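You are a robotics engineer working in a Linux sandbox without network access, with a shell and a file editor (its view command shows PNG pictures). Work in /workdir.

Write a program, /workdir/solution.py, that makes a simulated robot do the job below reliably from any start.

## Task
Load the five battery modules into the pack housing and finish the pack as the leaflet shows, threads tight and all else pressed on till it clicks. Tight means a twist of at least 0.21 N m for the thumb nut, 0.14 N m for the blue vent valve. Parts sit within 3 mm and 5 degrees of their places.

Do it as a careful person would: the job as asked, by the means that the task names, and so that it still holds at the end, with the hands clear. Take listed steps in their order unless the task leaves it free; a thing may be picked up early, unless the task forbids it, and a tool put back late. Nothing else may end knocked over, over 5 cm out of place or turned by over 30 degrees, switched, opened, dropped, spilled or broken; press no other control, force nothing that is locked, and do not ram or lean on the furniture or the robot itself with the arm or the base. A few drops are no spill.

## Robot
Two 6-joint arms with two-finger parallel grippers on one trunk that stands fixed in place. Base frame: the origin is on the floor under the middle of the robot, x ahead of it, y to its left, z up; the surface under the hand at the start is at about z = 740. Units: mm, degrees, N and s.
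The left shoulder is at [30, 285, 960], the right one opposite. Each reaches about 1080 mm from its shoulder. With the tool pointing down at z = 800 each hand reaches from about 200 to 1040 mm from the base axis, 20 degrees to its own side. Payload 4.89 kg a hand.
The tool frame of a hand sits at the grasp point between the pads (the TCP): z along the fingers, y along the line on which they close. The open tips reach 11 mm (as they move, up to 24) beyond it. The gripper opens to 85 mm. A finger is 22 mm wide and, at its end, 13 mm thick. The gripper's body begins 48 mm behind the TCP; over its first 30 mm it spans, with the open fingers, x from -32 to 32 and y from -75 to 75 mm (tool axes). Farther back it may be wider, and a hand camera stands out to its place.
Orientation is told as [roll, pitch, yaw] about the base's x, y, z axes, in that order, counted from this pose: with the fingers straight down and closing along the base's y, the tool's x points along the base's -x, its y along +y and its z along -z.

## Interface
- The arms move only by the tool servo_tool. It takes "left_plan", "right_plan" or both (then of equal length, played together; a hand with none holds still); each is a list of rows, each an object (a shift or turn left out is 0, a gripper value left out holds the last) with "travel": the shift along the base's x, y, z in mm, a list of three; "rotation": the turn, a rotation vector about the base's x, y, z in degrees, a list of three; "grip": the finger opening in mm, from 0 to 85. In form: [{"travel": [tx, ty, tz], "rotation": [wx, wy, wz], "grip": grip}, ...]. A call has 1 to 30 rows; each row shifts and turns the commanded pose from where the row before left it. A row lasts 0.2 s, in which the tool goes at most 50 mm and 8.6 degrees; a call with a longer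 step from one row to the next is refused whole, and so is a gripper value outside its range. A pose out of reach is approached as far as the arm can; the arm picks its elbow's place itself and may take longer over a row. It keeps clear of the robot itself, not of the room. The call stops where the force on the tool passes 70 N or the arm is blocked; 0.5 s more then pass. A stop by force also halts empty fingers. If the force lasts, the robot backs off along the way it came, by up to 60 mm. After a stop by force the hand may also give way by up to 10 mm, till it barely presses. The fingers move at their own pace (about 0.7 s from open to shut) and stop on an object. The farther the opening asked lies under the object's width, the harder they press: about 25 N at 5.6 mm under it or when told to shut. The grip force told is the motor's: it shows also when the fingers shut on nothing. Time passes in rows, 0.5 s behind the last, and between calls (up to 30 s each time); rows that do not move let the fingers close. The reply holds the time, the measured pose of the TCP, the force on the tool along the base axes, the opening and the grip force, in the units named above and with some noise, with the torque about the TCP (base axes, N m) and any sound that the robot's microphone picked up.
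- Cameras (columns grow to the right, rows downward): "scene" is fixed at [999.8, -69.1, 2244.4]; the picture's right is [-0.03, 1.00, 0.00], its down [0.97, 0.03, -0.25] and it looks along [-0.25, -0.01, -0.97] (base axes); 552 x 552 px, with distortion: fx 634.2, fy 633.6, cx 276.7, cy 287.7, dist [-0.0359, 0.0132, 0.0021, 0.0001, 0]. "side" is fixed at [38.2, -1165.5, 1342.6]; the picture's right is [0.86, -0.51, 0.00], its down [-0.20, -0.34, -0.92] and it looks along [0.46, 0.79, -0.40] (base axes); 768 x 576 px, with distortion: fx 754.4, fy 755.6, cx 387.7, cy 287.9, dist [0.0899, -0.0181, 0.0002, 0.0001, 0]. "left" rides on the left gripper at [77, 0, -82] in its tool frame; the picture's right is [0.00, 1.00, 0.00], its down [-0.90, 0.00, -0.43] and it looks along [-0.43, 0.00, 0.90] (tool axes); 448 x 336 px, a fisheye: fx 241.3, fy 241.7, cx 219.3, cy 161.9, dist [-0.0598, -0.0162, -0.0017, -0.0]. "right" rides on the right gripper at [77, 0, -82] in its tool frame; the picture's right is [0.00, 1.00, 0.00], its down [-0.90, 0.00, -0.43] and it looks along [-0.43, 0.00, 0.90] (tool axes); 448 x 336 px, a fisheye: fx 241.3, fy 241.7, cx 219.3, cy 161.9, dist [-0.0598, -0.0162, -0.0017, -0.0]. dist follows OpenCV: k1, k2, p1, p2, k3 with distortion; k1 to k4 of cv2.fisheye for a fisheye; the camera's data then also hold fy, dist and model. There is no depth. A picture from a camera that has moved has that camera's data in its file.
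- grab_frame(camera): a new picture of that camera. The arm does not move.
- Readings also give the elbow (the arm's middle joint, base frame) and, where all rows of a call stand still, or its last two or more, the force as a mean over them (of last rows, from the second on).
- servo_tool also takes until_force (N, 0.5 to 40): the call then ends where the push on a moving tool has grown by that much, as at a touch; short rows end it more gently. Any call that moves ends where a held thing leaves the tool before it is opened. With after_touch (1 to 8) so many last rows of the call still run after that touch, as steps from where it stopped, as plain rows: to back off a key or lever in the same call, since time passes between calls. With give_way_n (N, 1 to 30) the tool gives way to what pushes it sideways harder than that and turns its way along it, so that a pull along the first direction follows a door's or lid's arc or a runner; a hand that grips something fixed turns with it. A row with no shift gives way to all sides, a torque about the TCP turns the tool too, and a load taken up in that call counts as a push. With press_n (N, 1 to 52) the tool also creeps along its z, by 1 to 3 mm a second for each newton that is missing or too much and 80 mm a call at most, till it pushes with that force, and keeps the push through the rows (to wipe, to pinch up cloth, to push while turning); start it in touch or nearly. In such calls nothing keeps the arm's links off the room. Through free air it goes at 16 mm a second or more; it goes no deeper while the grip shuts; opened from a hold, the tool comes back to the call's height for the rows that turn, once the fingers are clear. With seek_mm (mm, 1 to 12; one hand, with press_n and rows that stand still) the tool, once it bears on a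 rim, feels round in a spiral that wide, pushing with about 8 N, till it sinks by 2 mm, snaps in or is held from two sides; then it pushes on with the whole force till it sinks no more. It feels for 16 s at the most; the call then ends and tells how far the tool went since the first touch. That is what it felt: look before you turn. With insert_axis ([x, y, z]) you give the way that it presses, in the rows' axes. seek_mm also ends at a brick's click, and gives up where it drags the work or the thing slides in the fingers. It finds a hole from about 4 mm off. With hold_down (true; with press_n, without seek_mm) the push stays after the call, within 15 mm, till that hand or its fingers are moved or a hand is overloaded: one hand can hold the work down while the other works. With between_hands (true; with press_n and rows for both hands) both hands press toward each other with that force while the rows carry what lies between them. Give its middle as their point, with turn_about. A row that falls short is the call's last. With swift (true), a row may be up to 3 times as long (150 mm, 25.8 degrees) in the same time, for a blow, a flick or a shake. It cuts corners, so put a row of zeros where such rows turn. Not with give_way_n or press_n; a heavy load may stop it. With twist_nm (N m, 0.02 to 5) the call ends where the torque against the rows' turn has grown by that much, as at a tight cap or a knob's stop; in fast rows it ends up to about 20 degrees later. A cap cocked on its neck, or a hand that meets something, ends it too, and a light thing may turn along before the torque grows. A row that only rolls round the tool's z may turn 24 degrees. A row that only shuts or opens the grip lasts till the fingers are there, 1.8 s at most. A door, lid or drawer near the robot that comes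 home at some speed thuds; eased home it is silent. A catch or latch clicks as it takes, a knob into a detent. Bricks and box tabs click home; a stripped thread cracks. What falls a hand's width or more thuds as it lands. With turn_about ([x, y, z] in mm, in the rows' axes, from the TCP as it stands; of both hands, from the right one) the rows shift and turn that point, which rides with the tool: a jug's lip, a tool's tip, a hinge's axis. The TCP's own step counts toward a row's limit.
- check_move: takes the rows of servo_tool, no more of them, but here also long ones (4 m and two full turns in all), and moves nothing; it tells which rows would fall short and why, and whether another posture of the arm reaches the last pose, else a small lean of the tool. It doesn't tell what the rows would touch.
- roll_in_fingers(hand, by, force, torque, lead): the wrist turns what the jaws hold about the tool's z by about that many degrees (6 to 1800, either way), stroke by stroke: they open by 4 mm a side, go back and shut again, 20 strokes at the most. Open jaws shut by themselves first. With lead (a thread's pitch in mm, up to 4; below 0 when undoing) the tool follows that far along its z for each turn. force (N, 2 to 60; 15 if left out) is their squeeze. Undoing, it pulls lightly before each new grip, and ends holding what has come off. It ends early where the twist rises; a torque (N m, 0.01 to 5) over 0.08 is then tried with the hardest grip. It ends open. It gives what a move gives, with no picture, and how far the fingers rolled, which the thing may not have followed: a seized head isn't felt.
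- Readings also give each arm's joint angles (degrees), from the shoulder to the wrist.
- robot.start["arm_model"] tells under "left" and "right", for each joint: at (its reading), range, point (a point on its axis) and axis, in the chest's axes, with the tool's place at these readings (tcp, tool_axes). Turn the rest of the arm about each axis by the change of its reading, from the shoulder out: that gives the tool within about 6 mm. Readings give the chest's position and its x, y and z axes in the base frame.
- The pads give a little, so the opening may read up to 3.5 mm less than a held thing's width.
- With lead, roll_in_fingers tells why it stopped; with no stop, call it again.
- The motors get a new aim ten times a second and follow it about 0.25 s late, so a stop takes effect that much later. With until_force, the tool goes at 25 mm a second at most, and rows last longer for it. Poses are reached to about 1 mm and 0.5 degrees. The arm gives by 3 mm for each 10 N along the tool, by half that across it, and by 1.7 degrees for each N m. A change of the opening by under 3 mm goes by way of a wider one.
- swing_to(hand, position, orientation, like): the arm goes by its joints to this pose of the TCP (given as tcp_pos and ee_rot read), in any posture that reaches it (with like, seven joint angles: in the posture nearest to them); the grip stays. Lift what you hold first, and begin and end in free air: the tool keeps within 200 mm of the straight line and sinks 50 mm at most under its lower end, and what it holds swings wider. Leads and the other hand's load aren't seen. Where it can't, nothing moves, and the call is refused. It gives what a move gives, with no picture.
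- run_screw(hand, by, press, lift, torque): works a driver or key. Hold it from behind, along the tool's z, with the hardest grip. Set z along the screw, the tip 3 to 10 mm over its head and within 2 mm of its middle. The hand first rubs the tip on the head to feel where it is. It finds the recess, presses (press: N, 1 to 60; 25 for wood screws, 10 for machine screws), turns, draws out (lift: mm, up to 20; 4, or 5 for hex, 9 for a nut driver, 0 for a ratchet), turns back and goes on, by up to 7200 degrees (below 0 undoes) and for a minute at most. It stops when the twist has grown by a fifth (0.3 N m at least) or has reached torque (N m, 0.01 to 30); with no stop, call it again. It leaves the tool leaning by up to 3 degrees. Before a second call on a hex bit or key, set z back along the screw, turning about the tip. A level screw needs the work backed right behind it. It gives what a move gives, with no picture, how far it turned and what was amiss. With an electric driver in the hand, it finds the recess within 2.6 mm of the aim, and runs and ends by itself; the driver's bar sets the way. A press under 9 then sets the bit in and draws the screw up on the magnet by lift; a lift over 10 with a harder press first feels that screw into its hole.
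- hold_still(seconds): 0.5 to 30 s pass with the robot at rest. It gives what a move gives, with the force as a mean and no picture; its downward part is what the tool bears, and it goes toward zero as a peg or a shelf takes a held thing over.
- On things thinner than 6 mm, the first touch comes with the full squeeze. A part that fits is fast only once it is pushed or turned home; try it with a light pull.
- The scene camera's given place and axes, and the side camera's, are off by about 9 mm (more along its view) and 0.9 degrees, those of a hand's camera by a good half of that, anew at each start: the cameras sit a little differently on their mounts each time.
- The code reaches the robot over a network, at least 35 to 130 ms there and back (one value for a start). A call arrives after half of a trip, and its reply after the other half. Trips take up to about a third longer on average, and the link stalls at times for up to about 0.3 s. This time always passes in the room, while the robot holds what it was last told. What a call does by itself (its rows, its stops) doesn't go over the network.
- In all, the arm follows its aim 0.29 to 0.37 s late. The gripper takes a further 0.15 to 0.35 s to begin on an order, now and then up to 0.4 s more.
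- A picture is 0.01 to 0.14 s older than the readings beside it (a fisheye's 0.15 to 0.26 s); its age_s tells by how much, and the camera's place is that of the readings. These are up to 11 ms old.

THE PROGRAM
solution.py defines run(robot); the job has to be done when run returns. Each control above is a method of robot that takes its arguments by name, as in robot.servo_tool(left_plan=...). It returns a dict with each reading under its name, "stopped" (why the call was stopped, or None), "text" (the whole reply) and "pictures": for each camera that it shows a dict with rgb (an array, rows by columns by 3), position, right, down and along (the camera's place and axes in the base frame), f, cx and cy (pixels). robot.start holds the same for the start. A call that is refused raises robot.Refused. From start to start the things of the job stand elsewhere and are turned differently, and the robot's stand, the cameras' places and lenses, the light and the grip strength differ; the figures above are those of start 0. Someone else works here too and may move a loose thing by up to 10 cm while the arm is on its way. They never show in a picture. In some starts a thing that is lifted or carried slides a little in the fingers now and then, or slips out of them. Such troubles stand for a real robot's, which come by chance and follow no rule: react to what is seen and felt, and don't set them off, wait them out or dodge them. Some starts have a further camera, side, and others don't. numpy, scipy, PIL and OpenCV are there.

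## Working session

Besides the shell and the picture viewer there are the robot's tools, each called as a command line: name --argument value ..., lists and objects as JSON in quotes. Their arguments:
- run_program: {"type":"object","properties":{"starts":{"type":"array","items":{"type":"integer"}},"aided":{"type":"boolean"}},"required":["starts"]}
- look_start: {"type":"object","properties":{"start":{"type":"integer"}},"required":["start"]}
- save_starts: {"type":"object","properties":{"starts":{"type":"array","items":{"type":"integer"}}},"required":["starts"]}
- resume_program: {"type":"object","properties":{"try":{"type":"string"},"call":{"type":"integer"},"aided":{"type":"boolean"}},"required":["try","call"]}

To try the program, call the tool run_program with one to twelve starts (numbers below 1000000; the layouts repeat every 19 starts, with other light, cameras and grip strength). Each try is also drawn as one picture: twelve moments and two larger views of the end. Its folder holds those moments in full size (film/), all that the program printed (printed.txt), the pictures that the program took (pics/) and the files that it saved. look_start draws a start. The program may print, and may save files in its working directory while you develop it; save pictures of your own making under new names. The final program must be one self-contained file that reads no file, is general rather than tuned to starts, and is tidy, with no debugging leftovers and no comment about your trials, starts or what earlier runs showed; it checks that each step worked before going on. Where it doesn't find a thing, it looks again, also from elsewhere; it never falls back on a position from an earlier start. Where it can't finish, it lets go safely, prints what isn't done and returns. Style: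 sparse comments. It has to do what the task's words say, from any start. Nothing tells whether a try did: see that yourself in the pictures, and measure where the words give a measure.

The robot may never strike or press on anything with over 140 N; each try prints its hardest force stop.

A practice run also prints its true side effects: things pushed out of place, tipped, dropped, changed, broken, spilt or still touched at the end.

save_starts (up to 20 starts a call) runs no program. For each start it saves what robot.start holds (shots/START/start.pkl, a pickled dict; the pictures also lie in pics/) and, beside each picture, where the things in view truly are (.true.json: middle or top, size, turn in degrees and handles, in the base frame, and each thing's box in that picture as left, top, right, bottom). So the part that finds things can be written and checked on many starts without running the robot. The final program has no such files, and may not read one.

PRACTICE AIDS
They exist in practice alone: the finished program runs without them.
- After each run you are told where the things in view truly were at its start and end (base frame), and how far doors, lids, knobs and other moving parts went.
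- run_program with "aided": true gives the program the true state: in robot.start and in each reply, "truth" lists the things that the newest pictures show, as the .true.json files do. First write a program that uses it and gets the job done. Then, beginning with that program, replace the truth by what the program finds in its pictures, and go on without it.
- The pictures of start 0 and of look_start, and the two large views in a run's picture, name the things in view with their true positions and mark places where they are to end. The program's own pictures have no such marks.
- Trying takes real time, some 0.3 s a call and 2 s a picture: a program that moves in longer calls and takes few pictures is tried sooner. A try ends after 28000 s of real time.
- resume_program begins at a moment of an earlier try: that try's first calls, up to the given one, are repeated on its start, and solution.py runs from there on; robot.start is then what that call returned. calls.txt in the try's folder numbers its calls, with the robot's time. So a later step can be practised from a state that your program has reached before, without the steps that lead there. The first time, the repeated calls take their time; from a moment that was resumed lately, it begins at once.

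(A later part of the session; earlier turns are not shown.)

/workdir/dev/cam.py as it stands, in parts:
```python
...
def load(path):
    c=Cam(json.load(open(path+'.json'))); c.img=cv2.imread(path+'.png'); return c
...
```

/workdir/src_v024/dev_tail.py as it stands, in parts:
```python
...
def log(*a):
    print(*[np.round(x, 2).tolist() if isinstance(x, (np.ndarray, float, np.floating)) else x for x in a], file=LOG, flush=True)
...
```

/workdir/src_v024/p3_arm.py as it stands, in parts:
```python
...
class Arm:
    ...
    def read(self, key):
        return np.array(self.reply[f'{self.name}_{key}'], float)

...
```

View /workdir/pics/a.png

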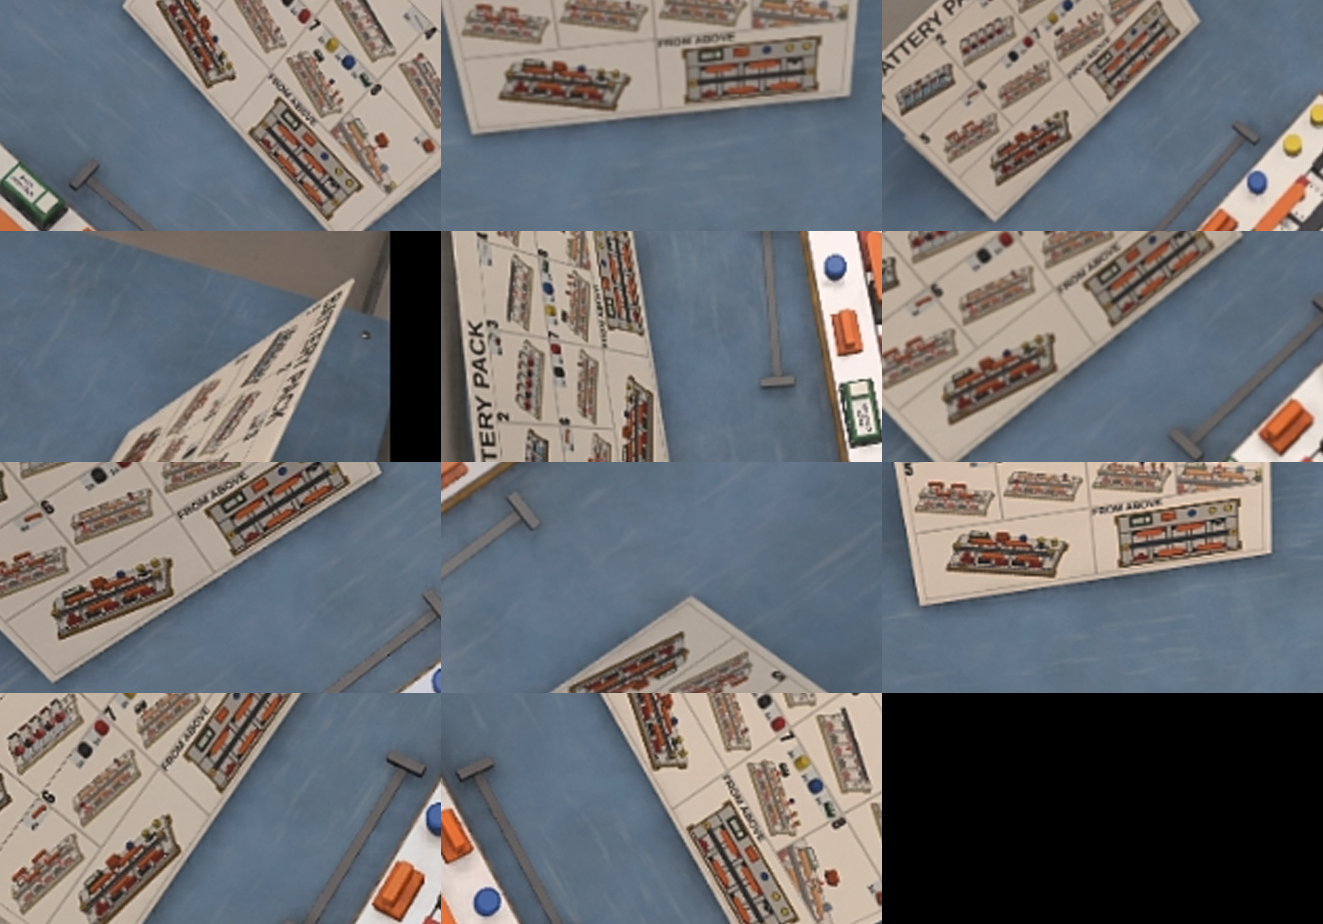

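View /workdir/runs/024_start28/film.png

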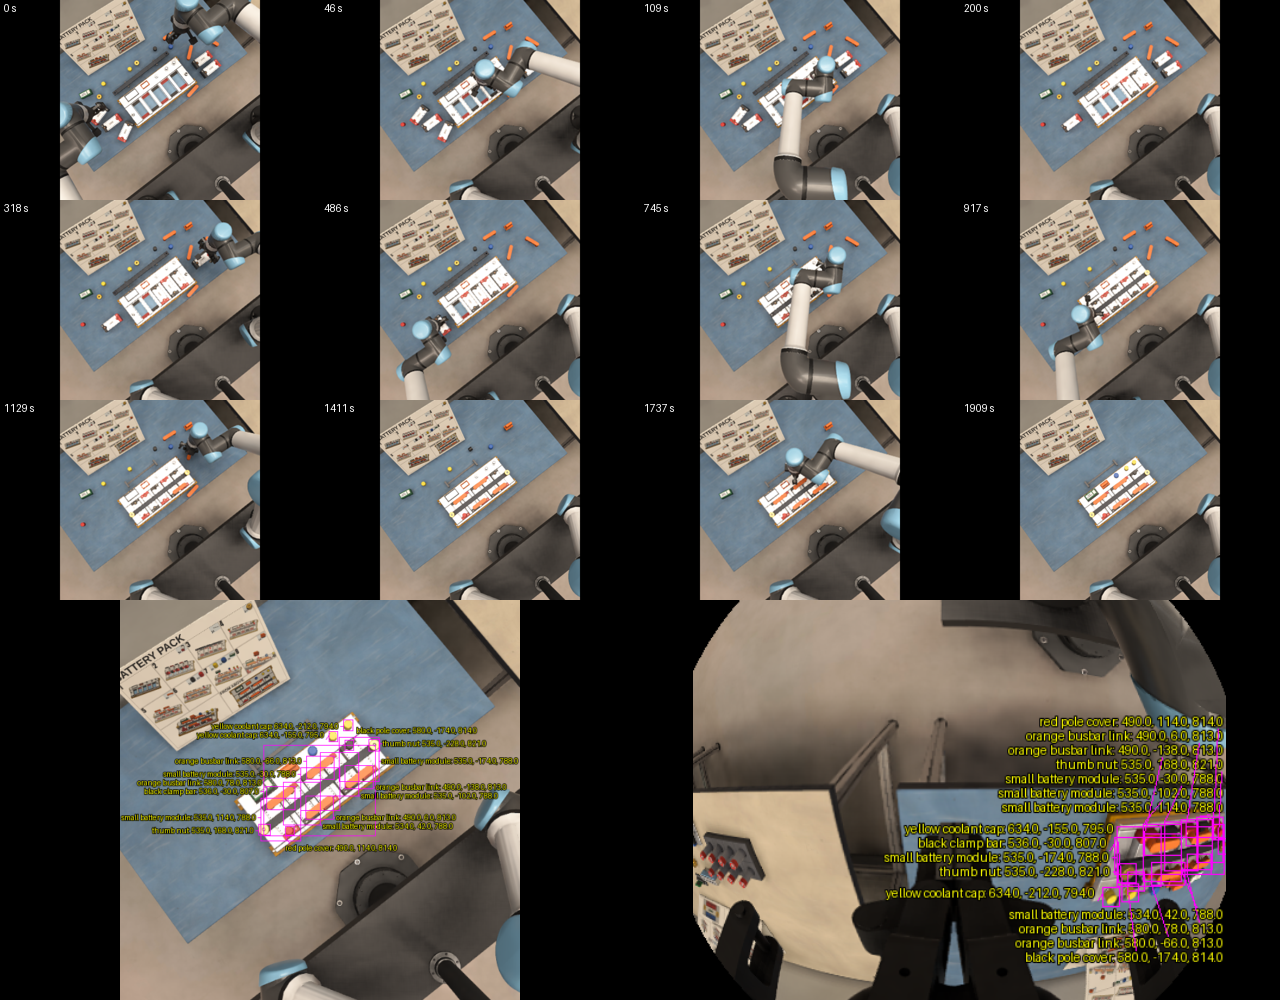

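```bash
cd /workdir; grep -h "TIGHT vent" runs/024_start{20,26,28,21}/log.txt; grep -B14 "TIGHT vent" runs/024_start20/log.txt | cut -c1-190; echo; grep -B22 -A12 "pop" runs/024_start26/log.txt | cut -c1-200
```

```text
TIGHT vent valve [0.21, 0.2, 0.32, 0.74]
TIGHT vent valve [0.09, 0.15, 0.13, 0.19, 0.19, 0.25, 0.41]
TIGHT vent valve [0.21, 0.22, 0.5]
TIGHT vent valve [0.19, 0.24, 0.25]
   #742 1230.9 r 9 633.8 19.9 837.2 R 0.3 0.1 63.5 F 0.1 -0.1 -0.5 M 0.01 0.01 0.04 g 0.1 33.4 stopped in row 7 (right hand): the force on the tool changed by as much as was asked; the comma
PRESS vent valve -0.13 -0.5
   #743 1232.1 r 2 633.7 19.8 858.7 R 0.3 0.1 63.5 F -0.1 -0.3 1.1 M 0.0 -0.03 0.0 g 0.1 32.7 
   #744 1233.7 r 1 633.6 19.9 858.9 R -0.2 0.3 63.5 F 0.3 0.0 0.4 M -0.01 -0.03 0.0 g 35.9 0.2 
   #745 1236.0 r 8 633.7 20.1 822.1 R -0.2 0.3 63.5 F -0.4 -0.3 0.5 M -0.02 0.0 0.01 g 35.9 0.0 
   #746 1236.9 r 1 633.6 20.1 822.0 R -0.2 0.3 63.5 F -0.4 0.0 -0.7 M 0.01 -0.01 0.01 g 35.9 0.0 
   #747 1237.9 r 1 633.6 20.1 822.1 R -0.2 0.3 63.5 F -0.7 -0.2 -0.1 M 0.01 0.0 0.0 g 35.9 0.1 
   #748 1240.2 r 8 633.6 20.2 821.9 R -0.1 0.2 -174.9 F 0.2 0.3 1.7 M 0.0 0.0 -0.01 g 35.9 0.0 
   #749 1241.6 r 1 633.6 20.3 822.0 R -0.1 0.3 -174.8 F -0.8 0.7 0.2 M 0.02 -0.02 0.08 g 26.7 40.9 
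   #750 1242.5 r 16 633.7 20.3 822.0 R -0.1 0.3 179.8 F -1.0 -0.7 0.0 M -0.03 0.01 -0.24 g 26.7 40.5 stopped in row 2 (right hand): the torque grew by the amount asked; the commanded pose is
   #751 1243.5 r 1 633.7 20.3 822.0 R -0.1 0.3 177.8 F 0.2 -0.1 0.1 M 0.01 0.01 0.21 g 26.7 41.1 
   #752 1244.5 r 1 633.7 20.3 822.0 R -0.1 0.3 174.5 F -0.2 -0.1 0.2 M -0.02 0.0 0.2 g 26.7 41.1 
   #753 1245.4 r 1 633.7 20.4 822.0 R 0.0 0.3 170.8 F 0.1 -0.5 0.3 M -0.01 0.02 0.32 g 26.7 40.6 
   #754 1246.3 r 1 633.6 20.4 821.9 R 0.0 0.3 168.3 F 0.4 -0.7 -0.6 M -0.02 -0.02 0.74 g 27.1 40.1 
TIGHT vent valve [0.21, 0.2, 0.32, 0.74]

   #1088 1821.5 l 1 712.2 395.7 863.1 R -0.2 0.0 -8.9 F 0.7 0.2 0.4 M 0.01 -0.02 0.01 g 85.4 0.0 
   #1089 1823.6 l 1 712.2 395.6 863.1 R -0.2 0.0 -8.9 F 0.6 -0.2 0.2 M -0.02 0.02 -0.02 g 43.1 0.0 
   #1090 1828.1 l 19 711.5 394.4 773.3 R -0.2 0.0 -8.9 F 0.2 -0.4 -0.1 M -0.01 -0.03 -0.01 g 43.1 0.0 
   #1091 1829.8 l 1 711.5 394.4 773.4 R -0.2 0.0 -8.9 F -0.5 0.2 0.8 M 0.0 0.01 -0.01 g 33.9 23.4 
   #1092 1830.9 l 2 711.5 394.4 773.4 R -0.2 0.0 -8.9 F 0.4 0.8 0.5 M 0.01 0.02 0.0 g 33.9 22.7 
   #1093 1832.0 l 2 711.5 394.4 773.4 R -0.2 0.0 -8.9 F 0.5 0.2 0.4 M -0.01 0.02 -0.01 g 33.9 22.8 
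   #1094 view 140 left
GRIP controller 0 True [-0.01, 0.0, -33.14, 0.0, 0.0, 180.0] seen [-0.64, -0.5, 0.31, 0.02, 1.55, -0.11] 0.9 1.45
   #1095 1833.7 l 4 712.7 392.7 868.8 R -0.2 0.0 -8.9 F -0.2 -0.8 -1.0 M -0.02 -0.01 -0.03 g 33.9 23.1 
   #1096 1836.4 l 10 685.0 154.1 869.7 R -0.3 0.0 -90.0 F 0.6 0.0 -0.9 M 0.0 0.01 0.03 g 33.9 22.8 
   #1097 1837.2 l 1 685.0 154.2 869.7 R -0.3 0.0 -89.9 F 0.4 -0.7 -0.9 M -0.02 0.01 -0.01 g 33.9 22.3 
   #1098 1838.3 l 2 685.0 154.2 869.7 R -0.3 0.0 -89.9 F 0.0 0.6 -1.5 M 0.0 0.03 0.02 g 33.9 22.4 
   #1099 view 141 left
LOAD controller [-0.1, -0.03, 0.09, -0.02, 0.56, -0.06] 0.9 0.9 0.38
   #1100 1840.2 l 5 685.5 152.8 825.7 R 0.0 -0.1 -89.9 F 0.5 -0.4 -0.4 M 0.01 0.01 0.0 g 33.9 22.5 
   #1101 1841.5 l 3 684.8 153.8 825.3 R 0.0 -0.1 -89.9 F -0.9 0.6 -1.1 M -0.03 -0.01 -0.01 g 33.9 23.1 
   #1102 1842.8 l 3 683.8 155.2 823.8 R 0.0 -0.1 -90.4 F 0.3 -0.1 -0.8 M -0.03 0.04 -0.02 g 33.9 23.0 
   #1103 1844.1 l 3 682.9 155.1 821.2 R 0.0 -0.1 -90.4 F 0.2 0.2 -0.1 M 0.04 -0.03 -0.03 g 33.9 22.6 
   #1104 1846.5 l 9 684.1 155.2 814.5 R -0.2 0.5 -89.9 F 0.0 2.2 -1.1 M 0.07 -0.01 0.01 g 33.9 23.0 
PROBE controller [0.0, 0.0] [-0.14, 0.24, -3.89, -0.2, 0.5, 0.18] [-0.02, 2.12, -0.5, 0.07, -0.01, 0.02]
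   #1105 1848.2 l 5 684.0 155.4 811.6 R -0.5 0.4 -89.8 F -0.1 3.3 5.1 M -0.03 0.18 0.02 g 33.9 22.8 heard: snap
LOWER controller 0.21
   #1106 1849.1 l 1 683.9 155.2 813.0 R -0.3 0.4 -89.9 F 0.4 -0.4 -0.8 M 0.0 -0.04 -0.03 g 33.9 22.7 heard: pop
   #1107 1850.4 l 1 683.7 155.5 811.8 R -0.3 0.4 -89.9 F -0.4 -0.3 0.0 M 0.01 -0.01 -0.01 g 40.3 0.0 
   #1108 1851.7 l 3 681.2 154.7 857.2 R -0.3 0.4 -89.9 F -0.1 0.8 0.0 M -0.02 -0.01 0.01 g 40.3 0.0 
   #1109 1853.2 l 1 682.1 154.5 857.1 R -0.3 0.4 -89.9 F 0.1 -0.1 1.5 M 0.01 0.01 0.0 g 0.2 16.8 
   #1110 1854.3 l 2 682.9 155.1 845.0 R -0.3 0.4 -89.9 F -0.4 0.2 -0.1 M 0.02 -0.03 0.04 g 0.2 16.8 
   #1111 1857.0 l 12 683.0 154.8 834.1 R -0.2 0.2 -90.0 F -0.6 -0.2 1.6 M -0.05 0.01 0.0 g 0.2 16.8 heard: snap | stopped in row 11 (left hand): the force on the tool changed by as much as was asked; 
PRESS controller -0.25 1.6
   #1112 1858.1 l 2 683.8 155.3 855.5 R -0.1 0.2 -90.0 F 1.2 0.6 -0.5 M 0.02 -0.01 0.0 g 0.2 17.4 
   #1113 1859.1 l 1 682.9 156.2 863.8 R -0.1 0.2 -90.0 F 0.0 -0.5 -0.1 M -0.01 0.01 0.0 g 0.2 17.0 
   #1114 1862.5 l 13 293.0 540.8 1056.6 R -0.1 -0.1 0.0 F -0.1 1.3 -0.5 M -0.04 0.05 -0.02 g 0.2 17.1 
   #1115 1865.4 r 11 662.7 -499.5 866.2 R 0.0 -0.4 -85.6 F 0.4 0.5 0.3 M -0.01 0.0 -0.03 g 85.2 0.1 
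   #1116 1866.5 r 2 662.3 -499.8 866.3 R 0.2 -0.4 -85.8 F -0.3 -0.8 -0.4 M 0.02 -0.01 0.0 g 85.2 0.0 
   #1117 view 142 right
```

```bash
cd /workdir; for s in 21 22 25 26 28 30 31 32; do echo "== $s"; grep -v "^   #" runs/024_start$s/log.txt | sed 's/np.float64//g' | grep -B2 -A2 "^TROUBLE" | cut -c1-150; done
```

```text
== 21
PRESS clamp bar -0.51 2.1
GRIP thumb nut 0 True [-0.37, 0.0, -30.69, 0.0, 0.0, 0.0] seen [0.0, -0.0, 0.0, 0.0, 0.0, -0.0] 0 0.0
TROUBLE the thumb nut wasn't where it had been seen
INSPECT thumb nut 0.66 [824.85, 36.77] 6 (90, (0.52), [817.6, 83.9, 740.3, 0.0, 0.0, 123.4])
INSPECT thumb nut 0.61 [898.33, 183.43] 6 (0, (0.84), [899.6, 184.5, 740.3, 0.0, 0.0, 0.0])
== 22
PRESS module -0.12 0.6
GRIP module 0 True [-0.83, 0.0, -44.38, 0.0, -0.2, 0.0] seen [-1.46, 0.03, 0.01, 0.01, 0.7, -0.0] 0.03 1.84
TROUBLE the module wasn't where it had been seen
INSPECT module 0.78 [808.23, 428.06] 6 (0, (0.82), [739.6, 457.5, 740.2, 0.0, 0.0, -6.8])
GRIP module 0 True [-0.32, 0.0, -45.18, 0.0, 0.1, 0.0] seen [0.7, 0.54, -1.37, -0.07, 0.61, -0.08] 0.97 1.93
== 25
GRIP module 0 True [-0.72, 0.0, -46.05, 0.0, 0.0, 0.0] seen [0.0, 0.0, 0.0, 0.0, 0.0, 0.0] 0 0.0
TROUBLE the module wasn't where it had been seen
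INSPECT module 0.65 [599.56, 359.69] 6 None
INSPECT module 0.63 [513.3, -383.79] 6 (0, (0.86), [512.2, -386.1, 740.6, 0.0, 0.0, -3.8])
--
PRESS module -0.85 0.9
INSPECT module 0.6 [435.04, 275.29] 6 (0, (0.8), [436.1, 275.1, 740.6, 0.0, 0.0, -2.2])
TROUBLE the fingers met something over the module
INSPECT module 0.8 [436.07, 275.14] 6 (0, (0.81), [436.0, 275.2, 740.6, 0.0, 0.0, -2.1])
GRIP module 0 True [22.09, 0.0, -44.2, 0.0, 0.1, 0.0] seen [1.1, 0.57, -1.55, -0.04, 0.1, -0.24] 0.95 1.61
--
LOAD controller [0.62, -0.0, -0.14, -0.07, -3.0, -0.0] 0.97 0.96 2.97
LOAD controller [0.59, 0.01, -0.04, -0.05, -3.06, -0.02] 0.9 0.96 3.02
TROUBLE the controller slid in the fingers
INSPECT controller 0.6 [670.0, 200.0] 6 (0, (0.83), [670.7, 199.5, 740.6, 0.0, 0.0, 89.8])
GRIP controller 0 True [-0.27, 0.0, -36.05, 0.0, 0.1, 180.0] seen [0.26, -0.42, 0.17, 0.05, 1.38, -0.05] 0.86 1.78
== 26
TROUBLE the fingers met something over the module
INSPECT module 0.86 [621.87, 328.32] 6 (0, (0.94), [623.5, 327.9, 740.3, 0.0, 0.0, -83.3])
GRIP module 0 True [-0.51, 0.0, -44.65, 0.0, 0.1, 0.0] seen [0.79, 0.51, -1.21, -0.0, -0.14, -0.11] 0.89 1.27
--
PRESS thumb nut -0.45 0.5
GRIP link 0 True [0.78, 0.0, -30.35, 0.0, -0.1, -180.0] seen [-0.31, -0.26, 0.32, 0.02, -0.35, -0.06] 0.96 1.16
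TROUBLE stopped in row 1 (right hand): the held thing left the tool; the commanded pose is now the measured one
DROP link [609.43, -295.25, 839.95, -0.1, 0.0, 135.0]
INSPECT link 0.35 [579.84, -297.75] 6 (180, (0.88), [579.8, -301.4, 740.3, 0.0, 0.0, -25.5])
== 28
PRESS module -0.34 1.1
GRIP module 0 True [0.74, 0.0, -44.67, 0.0, 0.6, 0.0] seen [0.65, 0.37, -1.51, -0.07, 0.78, -0.06] 1.0 2.11
TROUBLE stopped in row 1 (right hand): the held thing left the tool; the commanded pose is now the measured one
DROP module [471.03, -371.5, 840.23, 0.0, 0.4, -88.2]
INSPECT module 0.35 [464.3, -434.08] 6 (0, (0.85), [468.2, -372.7, 740.4, 0.0, 0.0, -94.5])
--
INSPECT module 0.41 [575.91, 299.36] 6 (0, (0.88), [575.9, 299.5, 740.4, 0.0, 0.0, -90.3])
GRIP module 0 True [0.51, 0.0, -44.56, 0.0, 0.1, -180.0] seen [-0.53, -0.18, -1.19, 0.01, 0.57, 0.04] 0.77 1.18
TROUBLE stopped in row 4 (left hand): the held thing left the tool; the commanded pose is now the measured one
DROP module [575.76, 300.03, 840.14, 0.2, 0.0, -90.3]
INSPECT module 0.35 [577.24, 249.93] 6 (0, (0.86), [575.9, 299.7, 740.4, 0.0, 0.0, -90.2])
--
LOAD module [-0.46, -0.64, -0.25, 0.1, 2.94, -0.1] 0.42 0.84 5.01
LOAD module [-0.79, 0.37, -0.89, 0.02, 3.07, 0.17] 0.48 0.84 4.88
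TROUBLE the module slid in the fingers
INSPECT module 0.6 [530.0, 260.0] 6 (0, (0.82), [529.2, 260.8, 740.4, 0.0, 0.0, -180.0])
GRIP module 0 True [-0.01, 0.0, -43.96, 0.0, -0.3, 180.0] seen [-0.89, -0.23, -1.35, 0.01, 0.34, 0.05] 0.87 0.78
--
LOAD module [-0.64, 0.59, -1.04, -0.01, 2.85, 0.13] 0.39 0.87 5.05
LOAD module [-1.79, -0.02, -1.33, 0.03, 3.96, 0.06] 0.37 0.87 5.28
TROUBLE the module slid in the fingers
INSPECT module 0.6 [530.0, 260.0] 6 (0, (0.78), [530.0, 260.6, 740.4, 0.0, 0.0, -179.8])
GRIP module 0 True [0.04, 0.0, -44.56, 0.0, -0.1, -180.0] seen [-0.68, -0.19, -1.04, 0.04, 0.51, 0.03] 0.87 0.83
--
PRESS red pole cover -0.44 0.7
GRIP black pole cover 0 True [0.57, 0.0, -32.66, 0.0, -0.1, 0.0] seen [0.64, 0.2, -0.03, -0.01, -0.82, -0.0] 0.97 0.87
TROUBLE stopped in row 2 (right hand): the held thing left the tool; the commanded pose is now the measured one
DROP black pole cover [778.92, -185.24, 839.44, 0.1, 0.0, -0.0]
INSPECT black pole cover 0.35 [797.38, -157.89] 6 (90, (0.89), [798.7, -158.0, 740.4, 0.0, 0.0, 90.7])
--
PRESS vent valve -0.34 0.2
GRIP controller 0 True [-1.55, 0.0, -38.35, 0.0, 0.3, 0.0] seen [0.48, 0.27, 0.01, -0.03, -1.11, -0.03] 0.99 1.07
TROUBLE stopped in row 1 (left hand): the held thing left the tool; the commanded pose is now the measured one
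DROP controller [815.35, 321.67, 841.64, -0.0, 0.0, 79.4]
INSPECT controller 0.35 [802.74, 332.36] 6 (0, (0.79), [805.6, 334.1, 740.4, 0.0, 0.0, 72.3])
== 30
PRESS thumb nut -0.86 0.7
GRIP link 0 True [-0.51, 0.0, -31.34, 0.0, -0.4, 0.0] seen [-0.0, 0.0, -0.0, 0.0, 0.0, 0.0] 0 0.0
TROUBLE the link wasn't where it had been seen
INSPECT link 0.83 [450.7, -317.13] 6 (0, (0.95), [503.9, -397.7, 740.6, 0.0, 0.0, 63.5])
GRIP link 0 True [-0.82, 0.0, -31.34, 0.0, -0.2, -180.0] seen [0.16, -0.17, 0.25, 0.05, -0.05, 0.01] 0.87 0.32
--
LOWER service plug 10.7
LOWER service plug 10.6
TROUBLE the service plug sticks on its way in
INSPECT service plug 0.6 [710.0, 60.0] 6 (0, (0.9), [710.8, 60.6, 740.6, 0.0, 0.0, 89.9])
GRIP service plug 0 True [0.12, 0.0, -49.34, 0.0, -0.1, 0.0] seen [0.13, 0.22, -0.06, 0.0, -0.09, -0.03] 0.66 0.41
== 31
LOAD controller [0.65, -0.01, -0.15, -0.01, -2.95, -0.02] 0.87 0.97 2.74
LOAD controller [0.67, -0.01, -0.18, -0.02, -2.92, -0.01] 0.87 0.97 2.71
TROUBLE the controller slid in the fingers
INSPECT controller 0.6 [810.0, 260.0] 6 (0, (0.88), [810.8, 260.9, 740.3, 0.0, 0.0, 89.6])
GRIP controller 0 True [0.34, 0.0, -36.98, 0.0, 0.0, -180.0] seen [0.59, -0.13, -0.47, 0.0, 1.97, -0.05] 1.0 3.14
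== 32
GRIP coolant cap 0 False [-3.28, 0.0, -32.02, 0.0, 15.2, 0.0] seen [-0.55, 0.04, 0.2, 0.01, -0.07, 0.0] 0.96 0.37
GRIP coolant cap 0 True [-0.23, 0.0, -33.76, 0.0, 0.1, 0.0] seen [-0.67, 0.07, 0.84, 0.02, 0.82, -0.0] 0.97 0.4
TROUBLE stopped in row 5 (left hand): the held thing left the tool; the commanded pose is now the measured one
DROP coolant cap [869.77, 59.66, 839.84, 0.1, 0.1, -0.1]
INSPECT coolant cap 0.35 [854.22, 40.78] 6 (90, (0.89), [854.8, 40.2, 740.2, 0.0, 0.0, -130.4])
```

```bash
cd /workdir; grep -B7 "TROUBLE the fingers met" runs/024_start25/log.txt | cut -c1-170; grep -B5 "TROUBLE the fingers met" runs/024_start26/log.txt | cut -c1-170; grep -B16 "TROUBLE the service plug" runs/024_start30/log.txt | cut -c1-170;  grep "INSPECT" runs/024_start21/log.txt | cut -c1-170; grep -h "TIGHT th" runs/024_start{20,21,26}/log.txt; grep -h "INSPECT" runs/024*/log.txt | grep -o "float64([0-9.]*)\|None" | sort | uniq -c | head -12 | tr '\n' ' '; python - <<'E'
import pickle
s=pickle.load(open('/workdir/shots/0/start.pkl','rb')); print([k for k in s])
E
```

```text
   #190 347.4 l 1 436.2 278.7 864.4 R -0.1 -0.2 -2.0 F 0.1 0.5 0.2 M 0.0 0.02 -0.01 g 61.5 0.0 
   #191 348.9 l 4 436.8 279.7 839.3 R -0.1 -0.2 -2.0 F -0.2 0.2 -0.6 M -0.02 -0.04 -0.02 g 61.5 0.1 
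   #192 350.2 l 3 436.3 278.3 836.0 R -0.1 -0.2 -2.0 F -0.7 0.4 -0.1 M 0.03 0.01 -0.02 g 61.5 0.1 
   #193 351.6 l 3 436.2 278.4 833.1 R -0.1 -0.2 -2.0 F -0.3 -0.2 -0.8 M 0.02 0.0 -0.02 g 61.5 0.0 
   #194 352.9 l 3 436.6 277.7 830.1 R 0.0 0.5 -2.5 F 0.2 -0.7 -0.7 M 0.0 0.02 0.0 g 61.5 0.1 
   #195 355.5 l 10 436.4 277.8 792.7 R 0.0 0.5 -2.5 F -0.1 1.9 1.0 M 0.03 0.0 0.01 g 61.5 0.0 stopped in row 10 (left hand): the force on the tool changed by as much as w
   #196 356.4 l 1 436.1 276.1 822.4 R 0.0 0.4 -2.5 F -0.1 -0.6 0.6 M 0.02 -0.02 0.01 g 61.5 0.1 
TROUBLE the fingers met something over the module
   #51 view 15 left
   #52 92.4 l 1 517.5 350.3 864.5 R 0.1 -0.3 76.7 F -0.5 -0.2 0.6 M 0.05 -0.05 -0.01 g 85.2 0.0 
   #53 93.9 l 1 517.5 350.3 864.5 R 0.1 -0.3 76.7 F -0.5 -0.8 -0.1 M 0.0 0.0 -0.01 g 61.3 0.0 
   #54 97.5 l 17 519.9 347.9 798.3 R 0.2 -0.3 76.7 F 0.5 -0.2 1.8 M -0.01 0.04 -0.01 g 61.3 0.0 stopped in row 15 (left hand): the force on the tool changed by as much as
   #55 98.4 l 1 519.5 347.9 828.5 R 0.0 -0.3 76.7 F 1.0 -0.7 0.1 M -0.02 -0.01 -0.03 g 61.3 0.1 
TROUBLE the fingers met something over the module
   #897 1509.5 r 1 583.3 52.9 890.5 R -0.2 0.0 -89.8 F -0.1 0.0 0.2 M 0.06 -0.02 0.02 g 13.9 30.2 
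   #898 1510.7 r 2 583.3 52.9 890.6 R -0.2 0.0 -89.8 F 0.7 0.0 -0.4 M 0.02 -0.03 0.01 g 13.9 31.0 
   #899 view 94 right
LOAD service plug [-0.88, -0.07, -0.87, -0.0, 0.26, -0.0] 0.8 0.74 0.54
   #900 1512.4 r 4 583.3 53.0 853.4 R -0.2 0.0 -89.8 F 0.3 0.3 -1.3 M -0.03 -0.03 0.02 g 13.9 30.7 
   #901 1513.8 r 3 584.4 53.8 851.4 R -0.2 0.0 -89.8 F 0.0 0.3 -0.5 M 0.01 -0.01 -0.01 g 13.9 30.7 
   #902 1515.2 r 3 584.3 53.8 848.2 R 0.1 -0.1 -90.1 F 1.0 -0.2 -1.3 M 0.03 -0.02 0.01 g 13.9 31.2 
   #903 1516.6 r 3 585.4 54.5 845.8 R 0.1 -0.1 -90.1 F 0.5 -0.4 -0.4 M -0.01 0.02 -0.01 g 13.9 30.8 
   #904 1519.1 r 9 584.8 54.5 840.2 R 0.1 0.0 -90.1 F -1.5 0.0 2.6 M 0.06 0.06 0.02 g 13.9 30.6 
PROBE service plug [0.0, 0.0] [0.88, 0.27, -2.1, 0.1, 0.0, -0.13] [-1.95, 0.0, 3.48, 0.06, 0.07, 0.02]
   #905 1520.7 r 7 584.7 54.4 840.0 R 0.1 0.0 -90.1 F -1.4 -0.6 0.9 M -0.01 0.03 0.02 g 13.9 31.0 stopped in row 5 (right hand): the force on the tool changed by as much 
LOWER service plug 10.7
   #906 1522.3 r 8 584.6 54.3 840.0 R 0.1 -0.1 -90.1 F 0.4 0.1 1.2 M 0.0 -0.02 0.01 g 13.9 30.7 stopped in row 5 (right hand): the force on the tool changed by as much as
LOWER service plug 10.7
   #907 1523.9 r 8 584.6 54.3 839.9 R 0.1 -0.1 -90.1 F -0.3 -0.5 0.7 M 0.02 0.04 0.02 g 13.9 31.0 stopped in row 5 (right hand): the force on the tool changed by as much 
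LOWER service plug 10.6
TROUBLE the service plug sticks on its way in
INSPECT thumb nut 0.66 [824.85, 36.77] 6 (90, np.float64(0.52), [817.6, 83.9, 740.3, 0.0, 0.0, 123.4])
INSPECT thumb nut 0.61 [898.33, 183.43] 6 (0, np.float64(0.84), [899.6, 184.5, 740.3, 0.0, 0.0, 0.0])
INSPECT thumb nut 0.52 [817.6, 83.89] 6 (0, np.float64(0.83), [815.0, 88.0, 740.3, 0.0, 0.0, 0.0])
TIGHT thumb nut [0.18, 0.17, 0.16, 0.15, 0.13, 0.21, 0.21, 0.2, 0.26, 0.27, 0.32, 0.29]
TIGHT thumb nut [0.09, 0.11, 0.1, 0.14, 0.07, 0.13, 0.15, 0.16, 0.12, 0.22, 0.21, 0.2, 0.24, 0.26, 0.26, 0.31, 0.28, 0.29, 0.28, 0.34, 0.32]
TIGHT thumb nut [0.42, 0.44]
TIGHT thumb nut [0.14, 0.17, 0.17, 0.17, 0.19, 0.2, 0.23, 0.23, 0.26, 0.23, 0.26, 0.26, 0.31, 0.23, 0.36, 0.31]
TIGHT thumb nut [0.12, 0.13, 0.16, 0.2, 0.23, 0.21, 0.2, 0.21, 0.26, 0.25, 0.24, 0.27, 0.29, 0.3]
TIGHT thumb nut [0.26, 0.39, 0.4]
TIGHT thumb nut [0.11, 0.14, 0.09, 0.11, 0.1, 0.13, 0.15, 0.05, 0.15, 0.19, 0.15, 0.17, 0.19, 0.22, 0.24, 0.25, 0.23, 0.3, 0.28, 0.27, 0.31, 0.33]
TIGHT thumb nut [0.15, 0.07, 0.08, 0.08, 0.12, 0.16, 0.14, 0.11, 0.09, 0.14, 0.13, 0.04, 0.16, 0.17, 0.2, 0.17, 0.14, 0.2, 0.15, 0.25, 0.25, 0.22, 0.25, 0.28, 0.24, 0.26, 0.31, 0.29]
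TIGHT thumb nut [0.25, 0.24, 0.15, 0.16, 0.02, 0.06, 0.29, 0.36]
      2 None       1 float64(0.52)       1 float64(0.7)       1 float64(0.78)       1 float64(0.79)       1 float64(0.8)       1 float64(0.81)       2 float64(0.82)       2 float64(0.83)       2 float64(0.84)       6 float64(0.85)       2 float64(0.86) ['stopped', 'text', 't', 'left_tcp_pos', 'left_ee_rot', 'left_force', 'left_moment', 'left_grip_width', 'left_grasp_force', 'left_joint angles', 'left_elbow', 'right_tcp_pos', 'right_ee_rot', 'right_force', 'right_moment', 'right_grip_width', 'right_grasp_force', 'right_joint angles', 'right_elbow', 'chest position', 'chest axes', 'pictures', 'arm_model']
```

```bash
cd /workdir; python - <<'E'
import glob,re,numpy as np,collections
np.set_printoptions(precision=1,suppress=True,linewidth=200)
P=collections.defaultdict(list); R=collections.defaultdict(list); LO=collections.defaultdict(list); PR=collections.defaultdict(list)
for d in sorted(glob.glob('runs/024_*/log.txt')):
    L=[l for l in open(d).read().split('\n') if not l.startswith('   #')]
    for i,l in enumerate(L):
        if l.startswith('PROBE'):
            n=l[6:l.index('[')].strip(); o,m,c=[eval(x) for x in re.findall(r'\[.*?\]',l)]
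            (P if L[i+1].startswith('LOWER') else R)[n].append((m[2],c[2],np.hypot(*c[3:5])))
        if l.startswith('LOWER'): LO[' '.join(l.split()[1:-1])].append(float(l.split()[-1]))
        if l.startswith('PRESS'): PR[' '.join(l.split()[1:-2])].append(float(l.split()[-2]))
for n in P:
    a=np.array(P[n]); print(n,len(a),'pass z',np.percentile(a[:,0],[0,50,100]),'F',np.sort(a[:,1])[-4:],'| caught',len(R[n]),np.sort(np.array(R[n]).reshape(-1,3)[:,1])[:6],'| lower',np.percentile(LO[n],[0,50,100]),'| press',len(PR[n]),np.percentile(PR[n],[0,50,100]))
E
grep -m3 "snap" runs/024_start20/calls.txt | cut -c1-300
```

```text
module 55 pass z [-6.7 -5.5 -3.4] F [0.9 1.  1.1 1.5] | caught 6 [0.1 3.4 5.1 6.2 7.8 8.7] | lower [-1.4 -0.   5.1] | press 55 [-0.8 -0.3  0.2]
clamp bar 11 pass z [-4.3 -3.3 -2.1] F [0.3 0.3 0.7 1.3] | caught 2 [2.3 6.2] | lower [-0.2  0.1  0.4] | press 11 [-0.6 -0.3 -0.1]
thumb nut 22 pass z [-4.6 -3.5 -1.6] F [0.6 0.6 1.7 3.5] | caught 0 [] | lower [-0.2  0.1  0.5] | press 77 [-0.9 -0.1  1.1]
link 44 pass z [-5.2 -3.5 -1.8] F [2.9 4.  4.5 4.8] | caught 1 [5.6] | lower [-0.5 -0.1  1.6] | press 44 [-0.6 -0.1  0.3]
red pole cover 11 pass z [-4.3 -3.3 -2.5] F [0.2 0.3 0.4 0.8] | caught 0 [] | lower [-0.3  0.   0.3] | press 11 [-0.6 -0.3  0. ]
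black pole cover 11 pass z [-4.5 -3.5 -2. ] F [0.8 0.9 1.  2.2] | caught 0 [] | lower [-0.1  0.2  0.3] | press 11 [-0.7 -0.3 -0. ]
coolant cap 22 pass z [-4.2 -3.4 -2. ] F [1.9 2.1 2.2 3.8] | caught 0 [] | lower [0.4 0.7 1.1] | press 22 [-0.6 -0.2  1.2]
vent valve 11 pass z [-3.6 -3.3 -1.6] F [0.2 0.3 0.8 5.1] | caught 0 [] | lower [-0.3 -0.1  0.2] | press 29 [-0.5 -0.   0.8]
controller 11 pass z [-4.  -3.2 -2.5] F [0.3 0.8 0.8 1.3] | caught 1 [5.5] | lower [0.  0.2 0.4] | press 11 [-0.7 -0.3  0.2]
service plug 12 pass z [-4.2 -3.5 -2.1] F [0.4 1.  1.9 3.5] | caught 0 [] | lower [-1.   0.  10.7] | press 11 [-0.7 -0.2  0.1]
```

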